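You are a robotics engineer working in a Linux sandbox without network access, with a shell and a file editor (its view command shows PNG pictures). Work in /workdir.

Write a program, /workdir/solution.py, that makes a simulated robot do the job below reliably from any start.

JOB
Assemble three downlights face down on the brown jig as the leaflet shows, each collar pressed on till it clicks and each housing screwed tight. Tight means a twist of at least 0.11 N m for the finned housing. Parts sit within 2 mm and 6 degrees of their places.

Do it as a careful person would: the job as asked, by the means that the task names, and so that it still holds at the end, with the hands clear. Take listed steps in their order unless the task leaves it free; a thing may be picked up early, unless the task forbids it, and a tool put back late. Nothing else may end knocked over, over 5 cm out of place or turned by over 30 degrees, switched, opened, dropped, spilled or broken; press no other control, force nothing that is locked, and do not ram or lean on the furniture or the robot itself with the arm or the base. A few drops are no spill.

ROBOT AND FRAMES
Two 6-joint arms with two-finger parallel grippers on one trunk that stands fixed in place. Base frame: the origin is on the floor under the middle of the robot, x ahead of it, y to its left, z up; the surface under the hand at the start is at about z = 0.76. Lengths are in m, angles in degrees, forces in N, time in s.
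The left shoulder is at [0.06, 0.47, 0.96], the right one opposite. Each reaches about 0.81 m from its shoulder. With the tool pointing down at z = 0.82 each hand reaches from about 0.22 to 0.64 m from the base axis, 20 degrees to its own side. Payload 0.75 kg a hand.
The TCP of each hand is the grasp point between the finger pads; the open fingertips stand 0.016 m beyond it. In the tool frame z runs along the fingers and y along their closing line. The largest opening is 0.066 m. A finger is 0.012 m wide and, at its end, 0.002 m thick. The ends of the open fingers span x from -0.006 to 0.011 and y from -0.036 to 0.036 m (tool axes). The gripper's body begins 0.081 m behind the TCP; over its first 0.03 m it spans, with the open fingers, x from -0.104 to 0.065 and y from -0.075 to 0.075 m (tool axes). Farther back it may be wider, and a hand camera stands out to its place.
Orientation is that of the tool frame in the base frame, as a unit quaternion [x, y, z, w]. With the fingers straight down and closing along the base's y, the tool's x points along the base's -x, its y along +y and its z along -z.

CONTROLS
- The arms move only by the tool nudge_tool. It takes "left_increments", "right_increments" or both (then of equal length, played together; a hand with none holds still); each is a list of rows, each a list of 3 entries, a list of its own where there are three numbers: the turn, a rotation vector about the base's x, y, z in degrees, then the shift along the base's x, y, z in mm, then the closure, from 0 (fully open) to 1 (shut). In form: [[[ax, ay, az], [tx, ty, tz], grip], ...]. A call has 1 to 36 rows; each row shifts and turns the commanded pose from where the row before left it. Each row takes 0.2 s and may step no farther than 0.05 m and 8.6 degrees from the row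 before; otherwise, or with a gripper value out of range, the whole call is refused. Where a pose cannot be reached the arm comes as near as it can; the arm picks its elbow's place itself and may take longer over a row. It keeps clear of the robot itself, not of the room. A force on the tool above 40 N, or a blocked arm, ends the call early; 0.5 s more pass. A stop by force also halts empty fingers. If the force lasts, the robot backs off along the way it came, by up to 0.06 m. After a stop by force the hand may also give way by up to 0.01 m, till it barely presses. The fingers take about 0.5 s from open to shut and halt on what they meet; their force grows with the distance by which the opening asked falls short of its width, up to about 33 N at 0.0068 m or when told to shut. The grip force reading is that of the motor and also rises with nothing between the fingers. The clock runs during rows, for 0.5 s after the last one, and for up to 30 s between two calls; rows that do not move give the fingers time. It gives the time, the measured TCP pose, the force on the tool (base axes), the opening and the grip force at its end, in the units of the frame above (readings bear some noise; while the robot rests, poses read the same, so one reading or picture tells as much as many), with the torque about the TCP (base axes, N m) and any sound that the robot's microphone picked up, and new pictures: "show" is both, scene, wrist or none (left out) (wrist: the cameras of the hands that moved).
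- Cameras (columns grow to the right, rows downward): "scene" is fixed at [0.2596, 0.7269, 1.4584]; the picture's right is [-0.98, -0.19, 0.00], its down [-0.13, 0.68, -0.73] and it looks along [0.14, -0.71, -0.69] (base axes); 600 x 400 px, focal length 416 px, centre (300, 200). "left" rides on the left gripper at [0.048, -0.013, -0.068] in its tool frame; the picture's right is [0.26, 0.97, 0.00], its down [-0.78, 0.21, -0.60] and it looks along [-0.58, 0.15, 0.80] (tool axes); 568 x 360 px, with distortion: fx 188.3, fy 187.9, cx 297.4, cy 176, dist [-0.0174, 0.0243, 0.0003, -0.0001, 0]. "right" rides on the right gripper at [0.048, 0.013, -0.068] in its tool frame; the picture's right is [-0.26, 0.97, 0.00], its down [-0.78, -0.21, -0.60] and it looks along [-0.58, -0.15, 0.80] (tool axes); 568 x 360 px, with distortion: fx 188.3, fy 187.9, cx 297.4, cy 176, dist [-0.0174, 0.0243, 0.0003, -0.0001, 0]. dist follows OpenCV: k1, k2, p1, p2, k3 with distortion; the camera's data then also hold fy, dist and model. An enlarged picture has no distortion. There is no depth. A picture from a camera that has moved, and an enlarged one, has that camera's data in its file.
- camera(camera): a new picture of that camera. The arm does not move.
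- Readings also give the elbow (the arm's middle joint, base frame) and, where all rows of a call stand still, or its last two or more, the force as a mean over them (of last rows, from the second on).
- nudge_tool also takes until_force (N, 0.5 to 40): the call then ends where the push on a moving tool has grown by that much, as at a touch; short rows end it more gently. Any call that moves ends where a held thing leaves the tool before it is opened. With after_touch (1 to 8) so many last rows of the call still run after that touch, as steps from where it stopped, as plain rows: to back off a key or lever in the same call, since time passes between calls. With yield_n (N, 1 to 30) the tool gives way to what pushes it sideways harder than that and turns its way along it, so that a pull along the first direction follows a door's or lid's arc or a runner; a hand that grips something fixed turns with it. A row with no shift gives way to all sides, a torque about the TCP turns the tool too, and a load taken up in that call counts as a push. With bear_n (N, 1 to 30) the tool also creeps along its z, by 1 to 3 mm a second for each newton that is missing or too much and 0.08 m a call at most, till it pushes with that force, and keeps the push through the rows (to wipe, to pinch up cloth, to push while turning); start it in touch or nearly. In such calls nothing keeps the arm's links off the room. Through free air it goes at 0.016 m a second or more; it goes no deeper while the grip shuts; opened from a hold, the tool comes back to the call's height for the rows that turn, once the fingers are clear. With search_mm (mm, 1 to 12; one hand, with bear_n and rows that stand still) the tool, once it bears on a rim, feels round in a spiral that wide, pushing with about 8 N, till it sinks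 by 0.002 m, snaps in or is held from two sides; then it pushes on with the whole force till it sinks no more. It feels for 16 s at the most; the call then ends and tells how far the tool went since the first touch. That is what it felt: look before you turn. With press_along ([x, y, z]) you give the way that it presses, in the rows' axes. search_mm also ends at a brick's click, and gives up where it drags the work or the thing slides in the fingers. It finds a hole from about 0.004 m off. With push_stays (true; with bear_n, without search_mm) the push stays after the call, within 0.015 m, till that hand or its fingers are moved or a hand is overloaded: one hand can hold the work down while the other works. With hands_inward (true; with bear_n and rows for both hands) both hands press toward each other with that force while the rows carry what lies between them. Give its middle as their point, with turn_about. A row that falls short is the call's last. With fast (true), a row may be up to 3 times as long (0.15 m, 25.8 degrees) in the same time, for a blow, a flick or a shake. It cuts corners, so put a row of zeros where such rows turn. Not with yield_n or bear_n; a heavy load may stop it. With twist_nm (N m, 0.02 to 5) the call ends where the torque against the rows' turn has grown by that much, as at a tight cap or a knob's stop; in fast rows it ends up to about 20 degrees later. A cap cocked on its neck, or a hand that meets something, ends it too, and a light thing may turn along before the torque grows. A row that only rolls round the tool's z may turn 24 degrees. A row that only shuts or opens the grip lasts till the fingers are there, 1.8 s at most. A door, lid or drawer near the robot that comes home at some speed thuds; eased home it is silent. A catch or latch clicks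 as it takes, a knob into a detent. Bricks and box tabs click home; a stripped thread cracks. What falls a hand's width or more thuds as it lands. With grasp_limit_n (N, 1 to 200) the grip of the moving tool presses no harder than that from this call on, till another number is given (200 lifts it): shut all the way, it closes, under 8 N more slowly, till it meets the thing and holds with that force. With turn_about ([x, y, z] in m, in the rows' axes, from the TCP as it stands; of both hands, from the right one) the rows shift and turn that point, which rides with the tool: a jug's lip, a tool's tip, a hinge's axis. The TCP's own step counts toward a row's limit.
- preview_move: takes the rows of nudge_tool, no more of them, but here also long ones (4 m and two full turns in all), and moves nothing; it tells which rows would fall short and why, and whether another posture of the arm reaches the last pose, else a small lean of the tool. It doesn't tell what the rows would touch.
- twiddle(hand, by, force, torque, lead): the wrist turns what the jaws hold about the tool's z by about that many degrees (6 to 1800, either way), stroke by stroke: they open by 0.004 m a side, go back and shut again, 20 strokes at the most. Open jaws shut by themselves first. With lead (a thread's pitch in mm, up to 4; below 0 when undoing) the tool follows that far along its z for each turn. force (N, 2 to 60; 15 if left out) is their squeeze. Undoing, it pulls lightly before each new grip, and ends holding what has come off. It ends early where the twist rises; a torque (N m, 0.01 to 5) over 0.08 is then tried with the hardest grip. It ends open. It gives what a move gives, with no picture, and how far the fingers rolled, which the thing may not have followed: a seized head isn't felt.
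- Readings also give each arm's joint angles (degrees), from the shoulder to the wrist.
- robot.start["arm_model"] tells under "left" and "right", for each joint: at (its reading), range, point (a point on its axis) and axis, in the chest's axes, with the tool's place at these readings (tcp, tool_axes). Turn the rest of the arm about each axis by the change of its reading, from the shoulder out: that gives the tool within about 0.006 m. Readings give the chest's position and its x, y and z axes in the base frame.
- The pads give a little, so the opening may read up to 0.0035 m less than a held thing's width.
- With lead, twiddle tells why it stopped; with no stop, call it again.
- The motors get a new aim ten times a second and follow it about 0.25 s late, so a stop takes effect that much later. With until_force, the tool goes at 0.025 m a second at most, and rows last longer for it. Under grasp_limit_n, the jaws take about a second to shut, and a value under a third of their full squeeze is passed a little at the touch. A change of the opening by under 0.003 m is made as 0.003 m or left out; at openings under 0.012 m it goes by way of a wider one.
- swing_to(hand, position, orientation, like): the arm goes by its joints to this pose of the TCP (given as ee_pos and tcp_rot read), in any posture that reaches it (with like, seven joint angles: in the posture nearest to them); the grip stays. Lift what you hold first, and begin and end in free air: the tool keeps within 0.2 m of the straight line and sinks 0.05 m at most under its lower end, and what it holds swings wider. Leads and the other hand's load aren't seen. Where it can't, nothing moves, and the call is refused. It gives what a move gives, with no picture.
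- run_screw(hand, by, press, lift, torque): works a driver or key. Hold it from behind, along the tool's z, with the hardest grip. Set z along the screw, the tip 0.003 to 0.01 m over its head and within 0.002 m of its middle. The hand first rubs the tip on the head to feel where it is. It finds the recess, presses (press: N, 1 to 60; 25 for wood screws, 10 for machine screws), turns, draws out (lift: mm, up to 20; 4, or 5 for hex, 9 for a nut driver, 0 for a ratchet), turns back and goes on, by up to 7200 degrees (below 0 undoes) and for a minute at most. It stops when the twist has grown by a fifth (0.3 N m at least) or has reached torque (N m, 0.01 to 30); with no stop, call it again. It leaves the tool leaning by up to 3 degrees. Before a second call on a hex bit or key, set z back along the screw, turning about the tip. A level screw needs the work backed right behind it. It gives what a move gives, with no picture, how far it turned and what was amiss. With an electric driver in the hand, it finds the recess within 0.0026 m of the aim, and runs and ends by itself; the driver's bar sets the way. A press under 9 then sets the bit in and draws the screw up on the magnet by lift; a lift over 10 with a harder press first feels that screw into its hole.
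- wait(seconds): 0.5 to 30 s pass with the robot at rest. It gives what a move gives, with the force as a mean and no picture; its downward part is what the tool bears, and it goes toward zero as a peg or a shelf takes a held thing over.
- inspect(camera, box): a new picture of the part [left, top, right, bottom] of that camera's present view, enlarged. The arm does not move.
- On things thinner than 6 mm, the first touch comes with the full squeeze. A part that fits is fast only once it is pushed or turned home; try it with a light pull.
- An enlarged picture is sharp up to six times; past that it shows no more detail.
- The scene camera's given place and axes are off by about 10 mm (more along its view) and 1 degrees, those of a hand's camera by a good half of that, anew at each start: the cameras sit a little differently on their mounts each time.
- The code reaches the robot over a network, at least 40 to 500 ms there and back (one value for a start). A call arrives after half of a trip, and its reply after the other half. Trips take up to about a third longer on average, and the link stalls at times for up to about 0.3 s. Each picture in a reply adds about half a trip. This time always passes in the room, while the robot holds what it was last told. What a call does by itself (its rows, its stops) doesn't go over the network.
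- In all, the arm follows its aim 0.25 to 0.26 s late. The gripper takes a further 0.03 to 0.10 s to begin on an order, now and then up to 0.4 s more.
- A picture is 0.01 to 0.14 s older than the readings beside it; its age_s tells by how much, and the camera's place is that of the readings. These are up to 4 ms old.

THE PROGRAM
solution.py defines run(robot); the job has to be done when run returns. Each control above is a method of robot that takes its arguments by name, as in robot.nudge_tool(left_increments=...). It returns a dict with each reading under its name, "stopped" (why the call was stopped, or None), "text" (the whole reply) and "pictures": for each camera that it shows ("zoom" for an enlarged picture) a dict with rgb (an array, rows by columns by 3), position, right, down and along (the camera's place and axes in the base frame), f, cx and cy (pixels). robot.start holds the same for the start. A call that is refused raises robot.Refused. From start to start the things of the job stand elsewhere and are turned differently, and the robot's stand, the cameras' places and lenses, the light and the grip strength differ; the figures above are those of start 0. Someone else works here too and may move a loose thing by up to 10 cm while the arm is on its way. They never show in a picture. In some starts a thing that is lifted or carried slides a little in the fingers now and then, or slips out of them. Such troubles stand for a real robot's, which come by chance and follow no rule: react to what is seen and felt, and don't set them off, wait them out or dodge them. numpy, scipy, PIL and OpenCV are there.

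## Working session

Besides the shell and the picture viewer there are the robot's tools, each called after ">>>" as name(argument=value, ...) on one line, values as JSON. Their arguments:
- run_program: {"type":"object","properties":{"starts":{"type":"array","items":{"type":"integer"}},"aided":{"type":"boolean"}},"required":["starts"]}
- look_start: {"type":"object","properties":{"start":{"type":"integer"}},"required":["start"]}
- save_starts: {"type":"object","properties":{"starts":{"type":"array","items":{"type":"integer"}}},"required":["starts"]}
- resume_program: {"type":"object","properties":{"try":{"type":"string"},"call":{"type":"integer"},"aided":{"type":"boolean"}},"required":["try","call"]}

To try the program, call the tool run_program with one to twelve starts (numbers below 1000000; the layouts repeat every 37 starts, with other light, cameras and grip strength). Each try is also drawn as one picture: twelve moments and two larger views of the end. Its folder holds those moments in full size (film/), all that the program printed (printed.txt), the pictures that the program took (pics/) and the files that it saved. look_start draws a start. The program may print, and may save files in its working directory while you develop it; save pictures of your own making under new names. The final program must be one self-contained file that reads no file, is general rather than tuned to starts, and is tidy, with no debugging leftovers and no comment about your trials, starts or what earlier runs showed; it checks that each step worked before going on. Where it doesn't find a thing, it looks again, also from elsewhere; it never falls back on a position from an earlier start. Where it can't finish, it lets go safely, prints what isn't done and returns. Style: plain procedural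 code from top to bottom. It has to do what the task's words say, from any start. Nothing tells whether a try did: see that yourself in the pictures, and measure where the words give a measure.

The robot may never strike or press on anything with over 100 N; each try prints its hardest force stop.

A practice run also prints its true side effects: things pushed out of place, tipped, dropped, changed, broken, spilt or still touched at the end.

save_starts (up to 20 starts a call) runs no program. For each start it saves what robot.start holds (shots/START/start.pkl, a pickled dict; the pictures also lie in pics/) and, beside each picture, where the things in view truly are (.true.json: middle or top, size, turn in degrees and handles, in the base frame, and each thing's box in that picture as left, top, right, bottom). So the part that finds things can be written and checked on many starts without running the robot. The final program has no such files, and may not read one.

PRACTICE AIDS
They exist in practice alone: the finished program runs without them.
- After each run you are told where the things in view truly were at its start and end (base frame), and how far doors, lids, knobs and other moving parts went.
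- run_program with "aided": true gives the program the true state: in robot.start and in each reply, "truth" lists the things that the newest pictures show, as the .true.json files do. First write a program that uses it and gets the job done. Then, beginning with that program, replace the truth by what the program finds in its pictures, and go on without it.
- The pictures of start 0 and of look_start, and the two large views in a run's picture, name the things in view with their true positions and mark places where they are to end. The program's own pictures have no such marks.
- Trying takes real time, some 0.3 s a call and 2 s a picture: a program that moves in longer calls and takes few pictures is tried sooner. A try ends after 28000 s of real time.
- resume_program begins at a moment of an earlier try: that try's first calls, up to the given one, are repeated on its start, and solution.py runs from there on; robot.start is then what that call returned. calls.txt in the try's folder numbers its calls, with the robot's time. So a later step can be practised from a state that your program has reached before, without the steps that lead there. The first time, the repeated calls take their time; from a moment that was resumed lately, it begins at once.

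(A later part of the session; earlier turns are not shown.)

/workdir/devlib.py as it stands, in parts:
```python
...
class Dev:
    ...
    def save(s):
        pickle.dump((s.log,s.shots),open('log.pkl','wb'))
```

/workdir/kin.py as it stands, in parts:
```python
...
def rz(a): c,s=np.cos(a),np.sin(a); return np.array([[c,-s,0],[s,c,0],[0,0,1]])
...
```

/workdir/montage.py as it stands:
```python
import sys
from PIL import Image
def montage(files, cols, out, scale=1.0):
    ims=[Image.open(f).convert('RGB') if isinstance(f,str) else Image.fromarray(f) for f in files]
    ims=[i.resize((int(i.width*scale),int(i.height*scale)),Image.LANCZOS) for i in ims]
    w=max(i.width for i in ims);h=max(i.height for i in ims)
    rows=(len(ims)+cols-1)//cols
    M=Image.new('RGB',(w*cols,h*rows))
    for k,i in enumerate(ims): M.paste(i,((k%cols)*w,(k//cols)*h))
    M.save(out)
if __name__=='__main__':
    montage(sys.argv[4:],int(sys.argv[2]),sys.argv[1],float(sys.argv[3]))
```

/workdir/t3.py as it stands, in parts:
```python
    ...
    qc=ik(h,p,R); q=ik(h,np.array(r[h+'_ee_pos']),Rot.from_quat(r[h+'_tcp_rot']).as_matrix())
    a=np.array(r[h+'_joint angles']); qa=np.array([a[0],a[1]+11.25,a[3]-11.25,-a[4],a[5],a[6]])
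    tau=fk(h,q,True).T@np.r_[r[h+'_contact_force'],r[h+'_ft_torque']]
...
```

View /workdir/v/a.png

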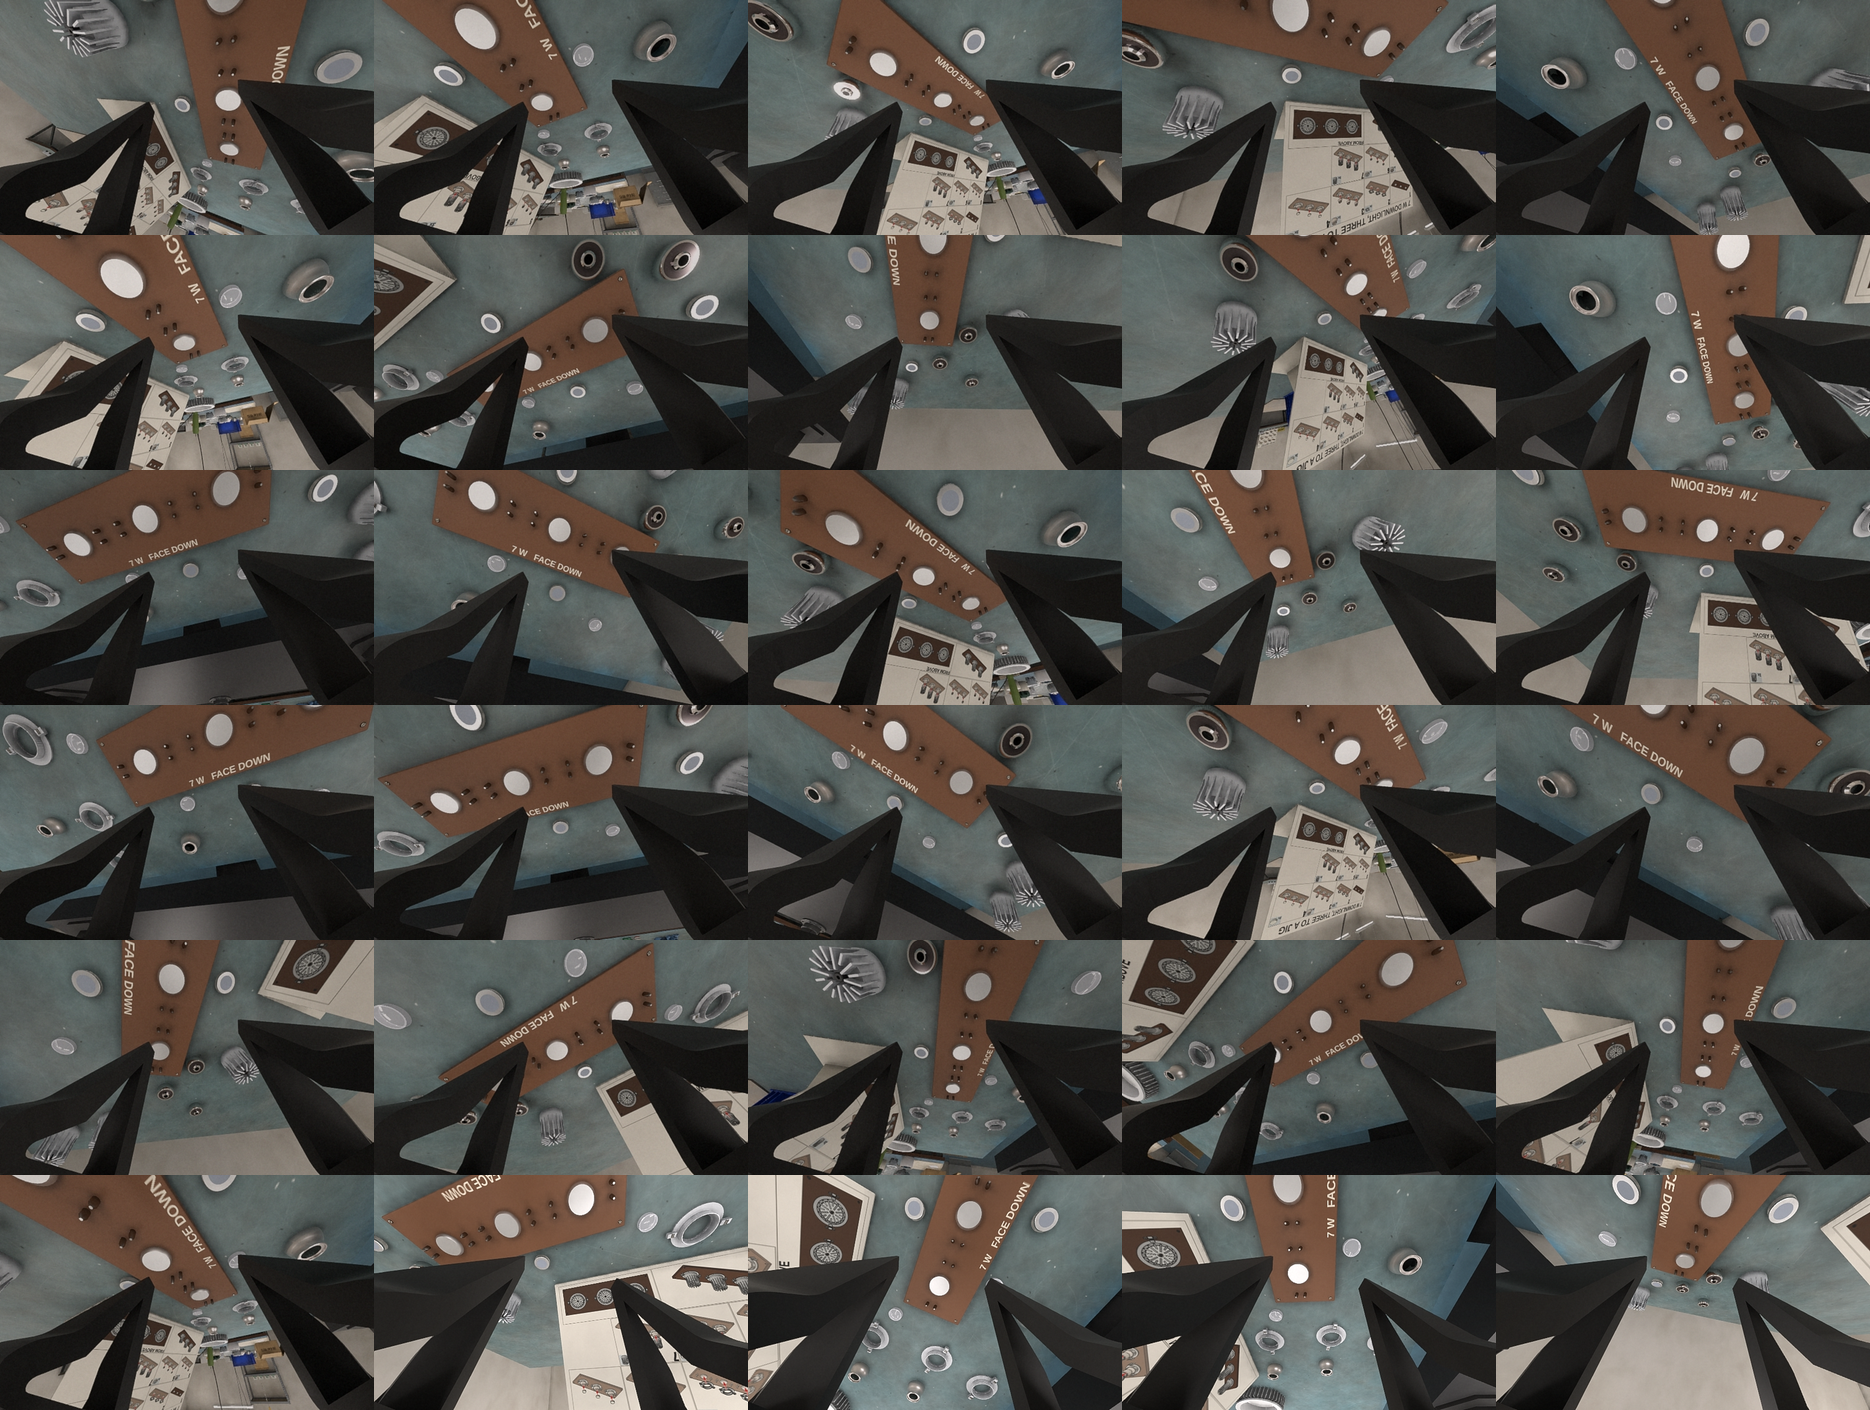

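```bash
cd /workdir; cat > tv.py <<'E'
import numpy as np,cv2,json,glob,pickle
from kin import *
from montage import montage
np.set_printoptions(precision=3,suppress=True,linewidth=200)
def truth(s):
    seen={}
    for f in glob.glob(f'shots/{s%37}/pics/*.true.json'):
        for t in json.load(open(f))['things']: seen[(t['name'],tuple(t['centre']))]=t
    return list(seen.values())
def camof(p):
    return np.array(p['position'],float),Rot.from_matrix(np.array([p['right'],p['down'],p['along']]).T).as_matrix()
def proj(p,P,cam=None):
    c,R=cam or camof(p)
    Q=(np.asarray(P)-c)@R
    return Q[...,:2]/Q[...,2:]*p['f']+[p['cx'],p['cy']],Q[...,2]
def back(p,uv,z,cam=None):
    c,R=cam or camof(p)
    uv=np.asarray(uv,float)
    d=np.concatenate([(uv-[p['cx'],p['cy']])/p['f'],np.ones(uv.shape[:-1]+(1,))],-1)@R.T
    return c+d*((z-c[2])/d[...,2:])
def circ(c,r,z,n=60):
    a=np.linspace(0,2*np.pi,n,endpoint=False); return np.stack([c[0]+r*np.cos(a),c[1]+r*np.sin(a),0*a+z],1)
E
cat > t4.py <<'E'
from tv import *
log,shots=pickle.load(open('runs/006_start15/log.pkl','rb'))
T=truth(15)
ims=[]
for tag,h,p,cmd,r in shots[14::5][:9]:
    im=p['rgb'].copy()
    for t in T:
        uv,z=proj(p,circ(t['centre'],t['size'][1]/2,t['foot_top_z'][1]))
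        if z.min()>0.02: cv2.polylines(im,[(uv*16).astype('i4')],True,(255,255,0),1,cv2.LINE_AA,4)
    ims.append(im)
montage(ims,3,'v/a.png')
ims=[]
for tag,h,p,cmd,r in shots[:14]: ims.append(p['rgb'])
montage(ims[4:13],3,'v/b.png')
print(shots[20][2]['f'],shots[20][2]['cx'],shots[20][2]['cy'],shots[60][2]['f'],shots[60][2]['cx'],shots[60][2]['cy'])
E
python3 t4.py
```

```text
187.4 293.5 174.9 187.4 293.5 174.9
```

View /workdir/v/a.png

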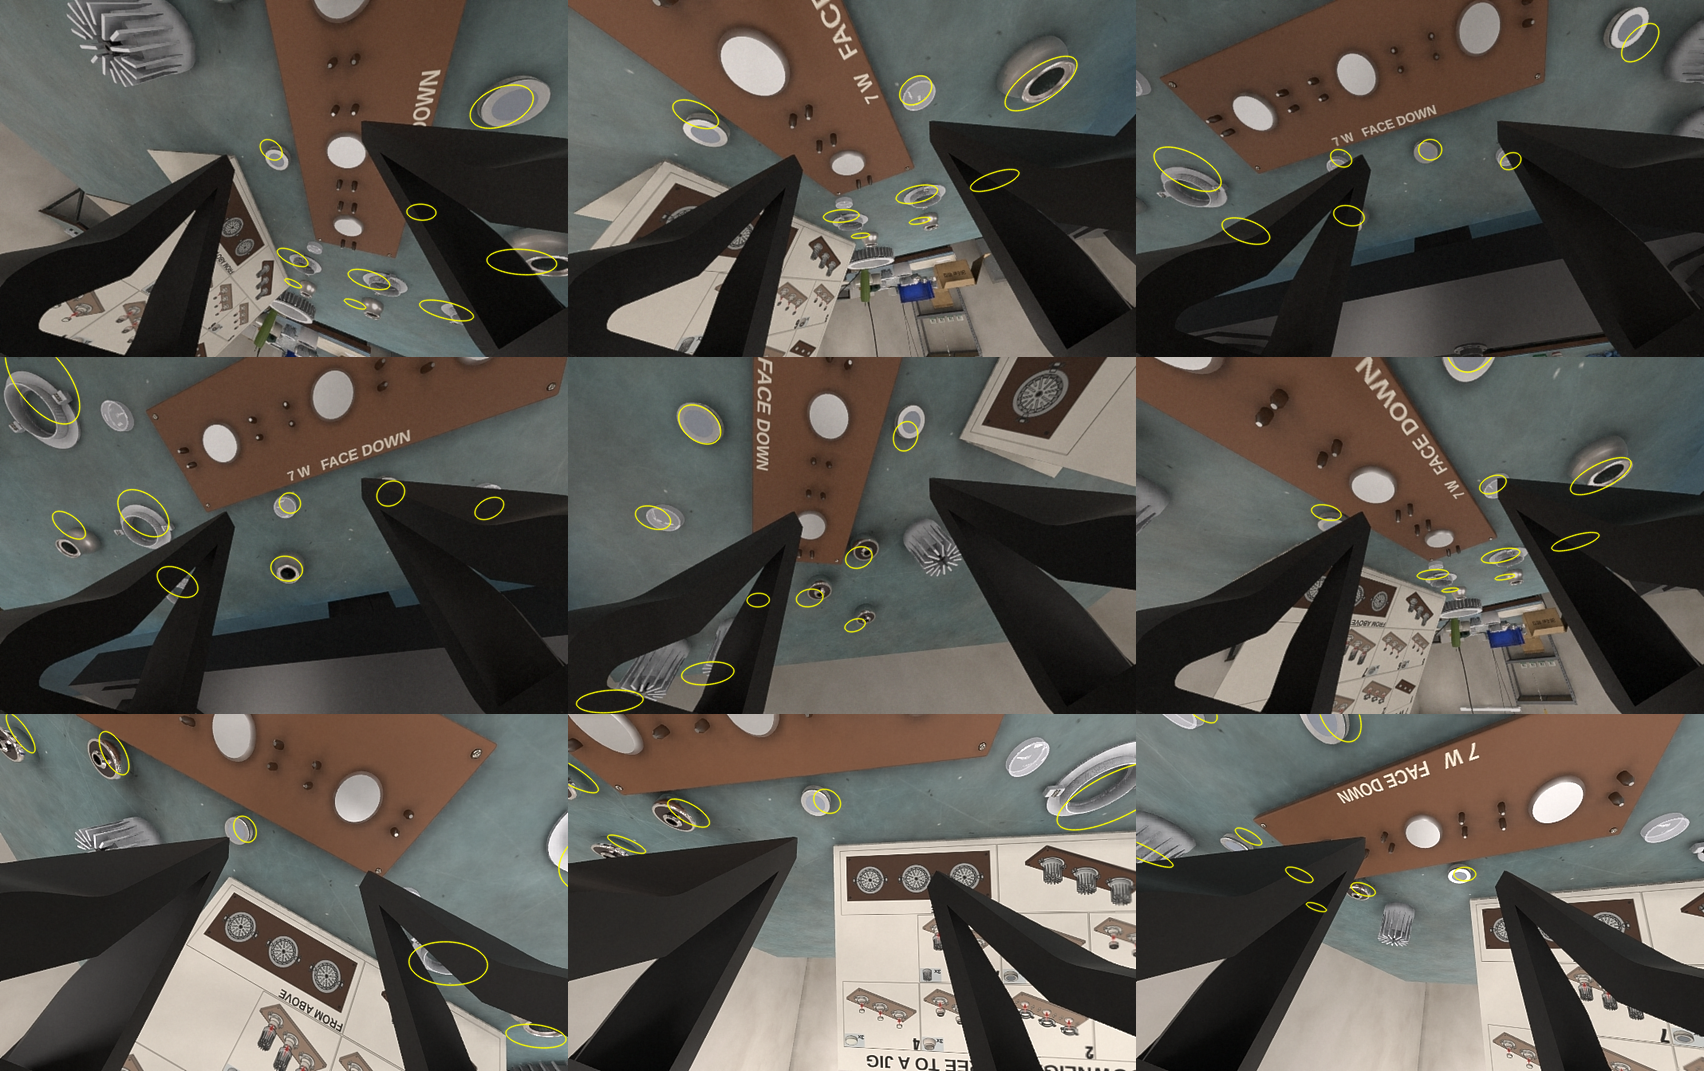

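```bash
cd /workdir; cat > t5.py <<'E'
from tv import *
from PIL import Image
d='runs/002_start15/pics/006_zoom'
p=json.load(open(d+'.json')); p['rgb']=np.array(Image.open(d+'.png').convert('RGB'))
res=0.00025
xs=0.56-np.arange(700)*res; ys=0.19-np.arange(1600)*res
X,Y=np.meshgrid(xs,ys,indexing='ij')
uv,_=proj(p,np.stack([X,Y,0*X+0.77],-1))
im=cv2.remap(p['rgb'],uv[...,0].astype('f4'),uv[...,1].astype('f4'),cv2.INTER_CUBIC)
for i in range(0,1600,40): cv2.line(im,(i,0),(i,8 if i%200 else 20),(255,255,0)); 
for i in range(0,700,40): cv2.line(im,(0,i),(8 if i%200 else 20,i),(255,255,0)); 
Image.fromarray(im).save('v/a.png')
E
python3 t5.py
```

```text
(no output)
```

View /workdir/v/a.png

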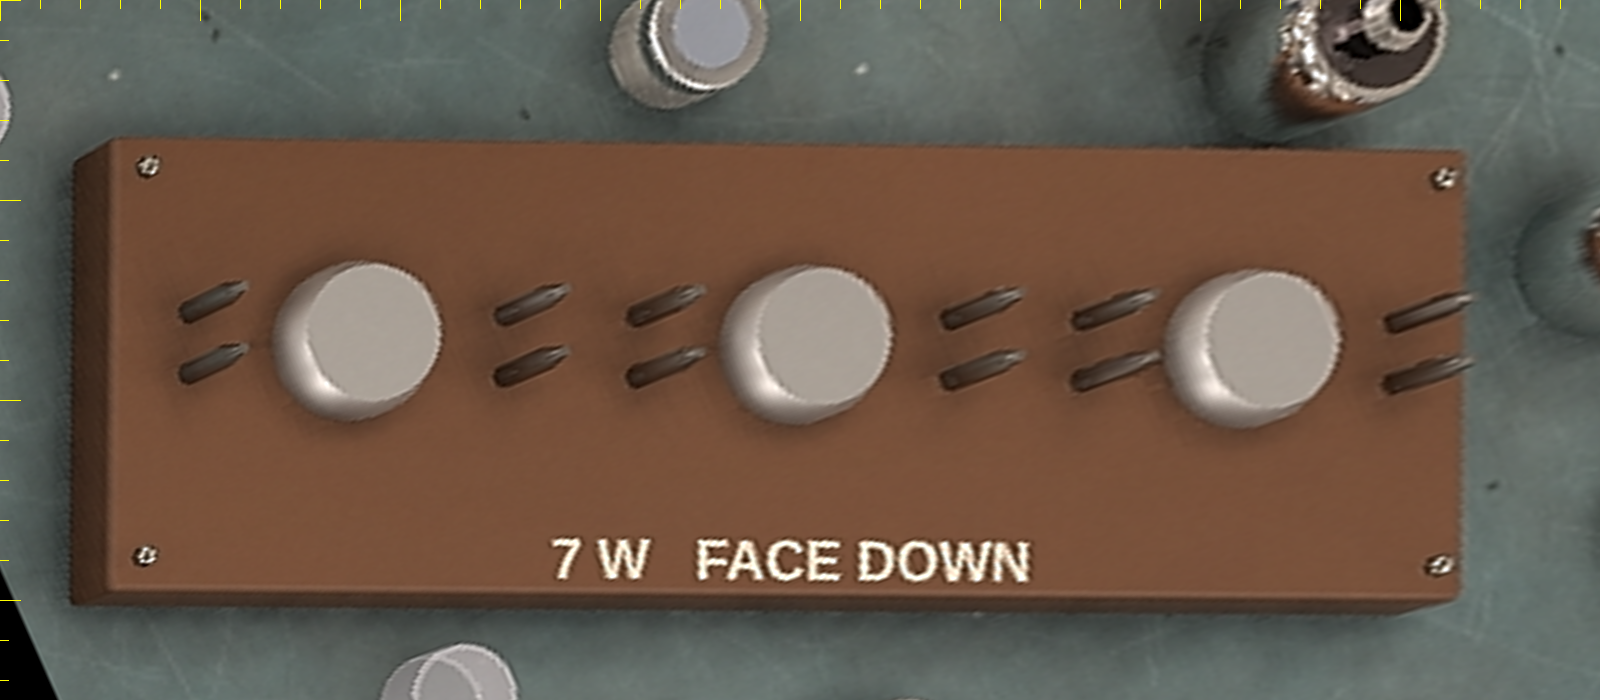

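```bash
cd /workdir; cat > ba1.py <<'E'
from tv import *
from scipy.optimize import least_squares
from scipy.ndimage import map_coordinates
log,shots=pickle.load(open('runs/006_start15/log.pkl','rb'))
T=truth(15)
T+= [dict(name='finned housing',centre=[0.636,-0.139,0.791])]
# params
names=['jx','jy','jyaw','near','far','half','zt','pitch','br','bz','ledr','ledz','ledR','holer','holez','flr','flz']
P0=dict(jx=0.474,jy=-0.010,jyaw=0,near=0.0625,far=0.0495,half=0.168,zt=0.770,pitch=0.111,br=0.017,bz=0.776,ledr=0.0098,ledz=0.7694,ledR=0.0142,holer=0.0105,holez=0.784,flr=0.035,flz=0.762)
leds=[t['centre'] for t in T if 'led' in t['name']]; bowls=[t['centre'] for t in T if 'bowl' in t['name']]; rings=[t['centre'] for t in T if 'ring' in t['name']]
def model(P,c,side):
    """points, outward offset points, channel, sign"""
    out=[]
    J=rz(P['jyaw']); o=np.array([P['jx'],P['jy'],0])
    cl=(c-o)@J
    for k,(a,b,n) in enumerate((((-P['near'],-P['half']),(-P['near'],P['half']),(-1,0)),((P['far'],-P['half']),(P['far'],P['half']),(1,0)),((-P['near'],-P['half']),(P['far'],-P['half']),(0,-1)),((-P['near'],P['half']),(P['far'],P['half']),(0,1)))):
        a=np.array(a);b=np.array(b);n=np.array(n)
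        m=60 if k<2 else 20
        s=np.linspace(0.03,0.97,m)[:,None]; pts=a+(b-a)*s
        z=0.7603 if side[k] else P['zt']-0.0003
        pts=np.c_[pts,np.full(m,z)]
        out.append((pts@J.T+o,np.tile(np.r_[(b-a)/np.linalg.norm(b-a),0]@J.T,(m,1)),np.tile(np.r_[n,0]@J.T,(m,1)),1,-1))
    def ring(cc,r,z,ch,sg,n=32):
        p=circ(cc,r,z,n); u=circ([0,0],1,0,n)
        out.append((p,np.cross([0,0,1],u),u,ch,sg))
    for k in (-1,0,1): ring(o+J@[0,k*P['pitch'],0],P['br'],P['bz'],0,-1)
    for l in leds: ring(l,P['ledr'],P['ledz'],2,-1,20)
    for l in bowls: ring(l,P['holer'],P['holez'],0,1,20)
    return [np.concatenate([x[i] for x in out]) for i in range(3)]+[np.concatenate([np.full(len(x[0]),x[i]) for x in out]) for i in (3,4)]
def sides(P,c):
    cl=c-[P['jx'],P['jy'],0]
    return [cl[0]<-P['near'],cl[0]>P['far'],cl[1]<-P['half'],cl[1]>P['half']]
def feats(rgb):
    f=cv2.GaussianBlur(rgb.astype('f4'),(0,0),0.7); s=f.sum(2)+30
    return np.stack([f.mean(2)/150,(f[...,0]-f[...,1])/60,(f[...,2]-f[...,0])/30])
def search(p,F,cam,M,rng):
    X,Tn,N,ch,sg=M
    uv,z=proj(p,X,cam); t=proj(p,X+1e-4*Tn,cam)[0]-uv; n=np.c_[-t[:,1],t[:,0]]; n/=np.linalg.norm(n,axis=1)[:,None]
    n*=np.sign(((proj(p,X+1e-4*N,cam)[0]-uv)*n).sum(1))[:,None]
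    s=np.arange(-rng-1,rng+1.01,0.25); S=uv[:,None]+n[:,None]*s[:,None]
    ok=(z>0.02)&(z<0.3)&(uv[:,0]>2)&(uv[:,0]<565)&(uv[:,1]>2)&(uv[:,1]<354)
    V=map_coordinates(F,[np.repeat(ch[:,None],len(s),1),S[...,1]-OFF,S[...,0]-OFF],order=1,mode='nearest')
    G=(V[:,8:]-V[:,:-8])*sg[:,None]; s=s[4:-4]
    fm=map_coordinates(p['fm'],[S[...,1],S[...,0]],order=0,mode='constant',cval=1)[:,4:-4]
    G[fm>0]=0
    k=G.argmax(1); i=np.arange(len(k)); g=G[i,k]
    w=np.clip(G-0.6*g[:,None],0,None)*(np.abs(s-s[k][:,None])<2)
    d=(w*s).sum(1)/(w.sum(1)+1e-9)
    ok&=(g>0.12)&(k>0)&(k<len(s)-1)
    return ok,uv+n*d[:,None],n
OFF=0.0
for h in ('left','right'):
    A=np.array([p['rgb'].max(2) for tag,hh,p,_,_ in shots if hh==h])
    fm=(np.percentile(A,85,axis=0)<75).astype('u1'); fm[:100]=0
    fm=cv2.dilate(fm,np.ones((7,7)))
    for tag,hh,p,_,_ in shots:
        if hh==h: p['fm']=fm
def camx(p,r,h,x):
    c,R=camof(p); t=np.array(r[h+'_ee_pos']); dR=Rot.from_rotvec(x[:3]).as_matrix()
    return t+x[3:]+dR@(c-t),dR@R
S=[s for s in shots if s[0]=='cal']
Fs=[feats(s[2]['rgb']) for s in S]
X=np.zeros((len(S),6)); P=dict(P0)
def fitcam(i,rng,prior,x0):
    tag,h,p,cmd,r=S[i]; cam=camx(p,r,h,X[i]); sd=sides(P,cam[0]); M=model(P,cam[0],sd)
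    if rng>8: keep=M[3]==1; M=[m[keep] for m in M]
    ok,tg,n=search(p,Fs[i],cam,M,rng)
    def res(x): return np.r_[((proj(p,M[0][ok],camx(p,r,h,x))[0]-tg[ok])*n[ok]).sum(1),(x-x0)/prior]
    X[i]=least_squares(res,X[i],loss='cauchy',f_scale=max(0.4,rng/6)).x
    return sd,ok,tg,n,res(X[i])[:-6]
prior=np.array([0.01]*3+[0.001]*3)
for it in range(3):
    for i in range(len(S)):
        idx=[k for k in range(len(S)) if S[k][1]==S[i][1]]
        x0=np.median(X[idx],0) if it else np.zeros(6)
        X[i]=x0
        for rng in (30,20,10,6,4,3): o=fitcam(i,rng,prior*(1 if rng>8 else 5),x0)
    for rep in range(3):
        O=[fitcam(i,3,prior*8,X[i].copy()) for i in range(len(S))]
        free=['jx','jy','jyaw','near','far','half','zt','pitch','br','bz','ledr','holer','holez']
        def resi(i,x,PP):
            tag,h,p,cmd,r=S[i]; sd,ok,tg,n,_=O[i]; cam=camx(p,r,h,x)
            return ((proj(p,model(PP,cam[0],sd)[0][ok],cam)[0]-tg[ok])*n[ok]).sum(1)
        H=np.zeros((len(free),)*2);b=np.zeros(len(free));loc=[]
        for i in range(len(S)):
            r0=resi(i,X[i],P); w=1/(1+(r0/0.4)**2)
            A=np.array([(resi(i,X[i]+1e-6*e,P)-r0)/1e-6 for e in np.eye(6)]).T
            B=np.array([(resi(i,X[i],{**P,k:P[k]+1e-6})-r0)/1e-6 for k in free]).T
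            Hi=np.linalg.inv(A.T@(A*w[:,None])+np.diag(1/(prior*8)**2)); C=A.T@(B*w[:,None])
            H+=B.T@(B*w[:,None])-C.T@Hi@C; b+=B.T@(w*r0)-C.T@Hi@(A.T@(w*r0)); loc.append((Hi,C,A.T@(w*r0)))
        d=-np.linalg.solve(H,b)
        for k,v in zip(free,d): P[k]+=v
        for i,(Hi,C,g) in enumerate(loc): X[i]-=Hi@(g+C@d)
    print({k:round(P[k]*1000,2) for k in free},np.median(np.abs(np.concatenate([o[4] for o in O]))))
for i in range(len(S)):
    tag,h,p,cmd,r=S[i]
    print(i,h,np.degrees(X[i,:3]).round(1),(X[i,3:]*1000).round(1),O[i][1].sum(),np.median(np.abs(O[i][4])).round(2),r[h+'_joint angles'])
pickle.dump((X,P),open('ba1.pkl','wb'))
E
python3 ba1.py
```

```text
{'jx': np.float64(472.74), 'jy': np.float64(-11.38), 'jyaw': np.float64(-1.75), 'near': np.float64(60.71), 'far': np.float64(50.53), 'half': np.float64(169.56), 'zt': np.float64(768.95), 'pitch': np.float64(111.77), 'br': np.float64(16.76), 'bz': np.float64(774.9), 'ledr': np.float64(9.5), 'holer': np.float64(9.7), 'holez': np.float64(779.3)} 0.1322440517016948
{'jx': np.float64(472.34), 'jy': np.float64(-12.97), 'jyaw': np.float64(-1.25), 'near': np.float64(60.75), 'far': np.float64(50.9), 'half': np.float64(170.4), 'zt': np.float64(767.37), 'pitch': np.float64(112.13), 'br': np.float64(16.79), 'bz': np.float64(773.61), 'ledr': np.float64(8.79), 'holer': np.float64(9.61), 'holez': np.float64(779.6)} 0.08616404417486144
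{'jx': np.float64(472.39), 'jy': np.float64(-14.12), 'jyaw': np.float64(0.21), 'near': np.float64(60.79), 'far': np.float64(50.96), 'half': np.float64(170.55), 'zt': np.float64(766.6), 'pitch': np.float64(112.22), 'br': np.float64(16.81), 'bz': np.float64(772.88), 'ledr': np.float64(8.12), 'holer': np.float64(9.44), 'holez': np.float64(779.2)} 0.08307573246186085
0 right [-0.8  0.7 -4. ] [  7.8  10.7 -13.1] 175 0.07 [48.8, 38.0, 0.0, 72.0, -17.0, 53.8, -41.1]
1 right [-2.3  1.5 -3.5] [  7.6   8.1 -14.3] 149 0.1 [52.9, 49.4, 0.0, 48.1, 9.4, 69.3, -32.2]
2 right [-1.5  1.9 -3.3] [  8.1  11.4 -14.3] 190 0.13 [45.2, 22.8, 0.0, 90.9, 6.6, 50.3, -18.1]
3 right [-1.   2.  -3.5] [  7.7   8.7 -14.5] 133 0.07 [47.2, 42.4, 0.0, 61.8, 0.4, 49.7, 9.4]
4 right [-1.8  0.9 -4.1] [  4.8   3.3 -14.6] 164 0.09 [50.9, 52.7, 0.0, 38.8, -0.1, 79.6, 151.3]
5 right [-2.   2.2 -3.1] [  6.5   9.5 -13.8] 158 0.1 [49.2, 44.2, 0.0, 63.1, 14.2, 54.8, -38.3]
6 right [-1.6  0.9 -4. ] [  2.1  10.9 -13.6] 180 0.09 [40.7, 41.6, 0.0, 62.5, -6.5, 67.4, -126.2]
7 right [-2.   0.7 -4.1] [  4.7   5.4 -14. ] 125 0.07 [43.0, 46.8, 0.0, 42.4, -1.4, 88.1, 108.4]
8 right [-1.2  3.3 -2.6] [  3.9  15.1 -14.7] 144 0.1 [30.7, 33.0, 0.0, 75.2, 23.8, 53.9, -41.7]
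9 right [-1.9  1.1 -3.7] [  6.4   2.6 -15.4] 177 0.1 [54.6, 49.0, 0.0, 50.4, 4.1, 67.2, 138.4]
10 right [-2.3  0.4 -4. ] [  3.3   8.  -13.5] 221 0.11 [47.6, 41.6, 0.0, 55.2, -1.4, 83.1, -134.0]
11 right [-0.6 -0.  -4.1] [  6.1   5.3 -15.5] 189 0.06 [56.0, 33.2, 0.0, 72.8, -18.2, 58.7, -158.1]
12 right [-2.1  1.1 -3.7] [  9.2   9.  -13.3] 230 0.14 [50.6, 37.0, 0.0, 70.5, 2.6, 64.7, -8.5]
13 right [-1.3  0.6 -4.2] [  3.4   5.9 -13.9] 121 0.07 [41.8, 44.2, 0.0, 49.0, -7.2, 78.1, 124.0]
14 right [-2.   1.  -4.2] [  7.9   7.7 -14.2] 217 0.08 [46.3, 47.7, 0.0, 40.9, -0.6, 86.3, 19.6]
15 right [-1.8  0.2 -4.3] [  4.    5.7 -15.2] 192 0.11 [55.8, 54.9, 0.0, 30.7, -4.9, 86.0, -123.4]
16 right [-2.4  0.6 -4. ] [  1.7   8.7 -12.8] 225 0.08 [43.5, 48.5, 0.0, 47.1, -0.6, 85.4, -141.5]
17 right [-1.6  2.1 -3.5] [  1.2   9.3 -15.5] 171 0.06 [36.7, 30.5, 0.0, 77.0, 10.6, 61.3, 162.6]
18 right [-0.8  2.6 -3. ] [  6.3  12.9 -14.8] 131 0.09 [40.6, 29.7, 0.0, 83.1, 8.4, 40.3, -22.5]
19 right [-1.8  2.2 -3.2] [  2.9   9.6 -14.5] 112 0.06 [42.0, 26.6, 0.0, 92.1, 10.8, 47.4, 168.2]
20 right [-1.2  1.3 -3.8] [  6.    5.3 -14.8] 134 0.07 [45.1, 40.3, 0.0, 58.5, -1.9, 66.2, 100.1]
21 right [-2.   1.3 -3.6] [  8.6   5.4 -14.8] 175 0.14 [51.6, 42.8, 0.0, 59.4, 6.2, 64.0, 58.6]
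22 right [-1.7  1.2 -4. ] [  3.2  12.1 -14.2] 163 0.1 [38.7, 42.4, 0.0, 53.8, -0.5, 76.6, -75.6]
23 right [-1.1  0.6 -4.1] [  4.9   8.5 -14.8] 192 0.09 [51.4, 41.5, 0.0, 58.1, -11.9, 66.6, -107.9]
24 right [-1.7  1.  -4.2] [  4.2  10.4 -14.7] 157 0.08 [44.7, 51.2, 0.0, 36.6, -3.0, 84.0, -68.7]
25 right [-1.5  2.3 -2.8] [  6.5  11.5 -14.1] 182 0.11 [47.3, 33.5, 0.0, 83.8, 14.7, 41.8, -37.1]
26 left [ 2.5  1.  -1.2] [  8.2  11.4 -14.2] 181 0.09 [45.6, 43.2, 0.0, 50.0, -4.8, 75.9, 16.8]
27 left [ 1.5  2.2 -1.8] [  8.6  16.9 -16.8] 203 0.07 [46.7, 33.6, 0.0, 72.9, -0.3, 50.3, 144.8]
28 left [ 1.6  2.3 -1.9] [  8.2  16.9 -14.7] 136 0.06 [46.7, 39.1, 0.0, 61.9, 4.9, 69.8, 119.4]
29 left [ 1.5  0.1 -1.6] [  4.6   9.3 -12.6] 150 0.07 [47.3, 46.1, 0.0, 52.9, 17.2, 58.8, -40.5]
30 left [ 2.   1.7 -2.1] [  7.6  10.  -14.2] 143 0.09 [37.6, 40.4, 0.0, 64.1, 14.2, 60.4, 42.1]
31 left [ 0.7  0.8 -1.7] [  0.7  13.3 -14.1] 172 0.08 [44.9, 48.9, 0.0, 38.5, 1.6, 89.5, -98.6]
32 left [ 2.6  1.3 -1.7] [ 13.3  15.  -13.7] 195 0.11 [56.0, 45.9, 0.0, 56.8, 5.1, 49.9, 70.7]
33 left [ 1.5  0.4 -1.5] [  5.7  11.5 -13.4] 163 0.07 [50.7, 46.5, 0.0, 46.7, 5.4, 79.5, -35.6]
34 left [ 1.4  2.4 -1.8] [  7.   16.1 -16.3] 167 0.08 [42.8, 39.9, 0.0, 67.9, 0.5, 50.1, 143.7]
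35 left [ 2.8  1.1 -0.6] [ 11.   12.6 -14. ] 96 0.05 [48.0, 41.5, 0.0, 59.2, -14.9, 59.4, 33.4]
36 left [ 1.8  0.2 -1.5] [  6.4   9.1 -11.9] 162 0.11 [50.9, 41.2, 0.0, 67.0, 16.0, 49.2, -24.8]
37 left [ 0.6  0.7 -1.9] [  4.2  15.2 -15. ] 109 0.08 [54.2, 44.0, 0.0, 50.8, 9.5, 64.1, -113.6]
38 left [ 2.6  0.7 -0.9] [  8.   10.1 -13.9] 136 0.09 [44.4, 40.7, 0.0, 61.3, -2.7, 50.6, 0.1]
39 left [ 1.3  2.4 -1.8] [  6.1  17.  -15.7] 139 0.07 [41.8, 40.5, 0.0, 60.1, 1.9, 65.6, 133.1]
40 left [ 2.6  0.5 -1.1] [ 11.6  12.3 -13.4] 183 0.11 [54.0, 37.3, 0.0, 70.4, -6.4, 51.7, 24.8]
41 left [ 1.   0.5 -1.5] [  4.   13.2 -14.8] 148 0.09 [51.3, 38.4, 0.0, 59.9, -1.9, 72.6, -77.7]
42 left [ 1.   2.4 -2.4] [  6.3  13.2 -16.1] 148 0.06 [39.5, 31.9, 0.0, 82.0, 15.2, 45.8, 123.0]
43 left [ 1.   2.2 -1.5] [  6.2  20.5 -13.6] 120 0.07 [51.6, 48.2, 0.0, 42.0, -1.3, 85.4, 165.3]
44 left [ 1.6  0.3 -1.7] [  4.2   8.1 -12.8] 171 0.09 [42.6, 40.9, 0.0, 66.1, 11.0, 61.4, -28.5]
45 left [ 1.9  0.8 -1.5] [  5.1  10.  -13. ] 143 0.06 [42.5, 50.1, 0.0, 43.3, 3.1, 79.3, -13.4]
46 left [ 2.3  2.  -1.4] [ 10.6  17.8 -13.8] 133 0.07 [50.7, 49.9, 0.0, 48.6, -4.8, 63.8, 104.4]
47 left [ 0.6  0.8 -1.8] [  1.4  14.  -14.2] 183 0.1 [46.7, 51.5, 0.0, 42.6, 4.8, 72.2, -108.3]
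48 left [ 1.1  2.6 -1.6] [  5.   17.7 -15.4] 152 0.06 [41.8, 45.9, 0.0, 48.3, -3.0, 73.3, 155.7]
49 left [ 0.8  1.3 -1.6] [  3.7  14.4 -14.5] 205 0.08 [47.7, 32.4, 0.0, 77.7, -5.7, 59.2, -120.2]
50 left [ 1.4  0.4 -1.6] [  4.4  10.4 -12.5] 167 0.07 [48.1, 49.0, 0.0, 49.0, 8.8, 72.9, -41.6]
51 left [ 1.2  0.9 -1.3] [  5.7  16.6 -15.2] 215 0.07 [53.5, 38.8, 0.0, 68.0, -16.4, 59.5, -110.1]
```

```bash
cd /workdir; cat >> ba1.py <<'E'
ims=[]
for i in (0,5,10,20,30,45):
    tag,h,p,cmd,r=S[i]; cam=camx(p,r,h,X[i]); im=p['rgb'].copy(); im=cv2.resize(im,None,fx=1.7,fy=1.7)
    uv,z=proj(p,model(P,cam[0],sides(P,cam[0]))[0],cam)
    for (u,v),zz,ok in zip(uv,z,O[i][1]):
        if zz>0.02: cv2.circle(im,(int((u+.5)*1.7*16-8),int((v+.5)*1.7*16-8)),16,(0,255,0) if ok else (255,0,0),-1,cv2.LINE_AA,4)
    ims.append(im)
montage(ims,2,'v/a.png')
E
python3 ba1.py >/dev/null
```

```text
(no output)
```

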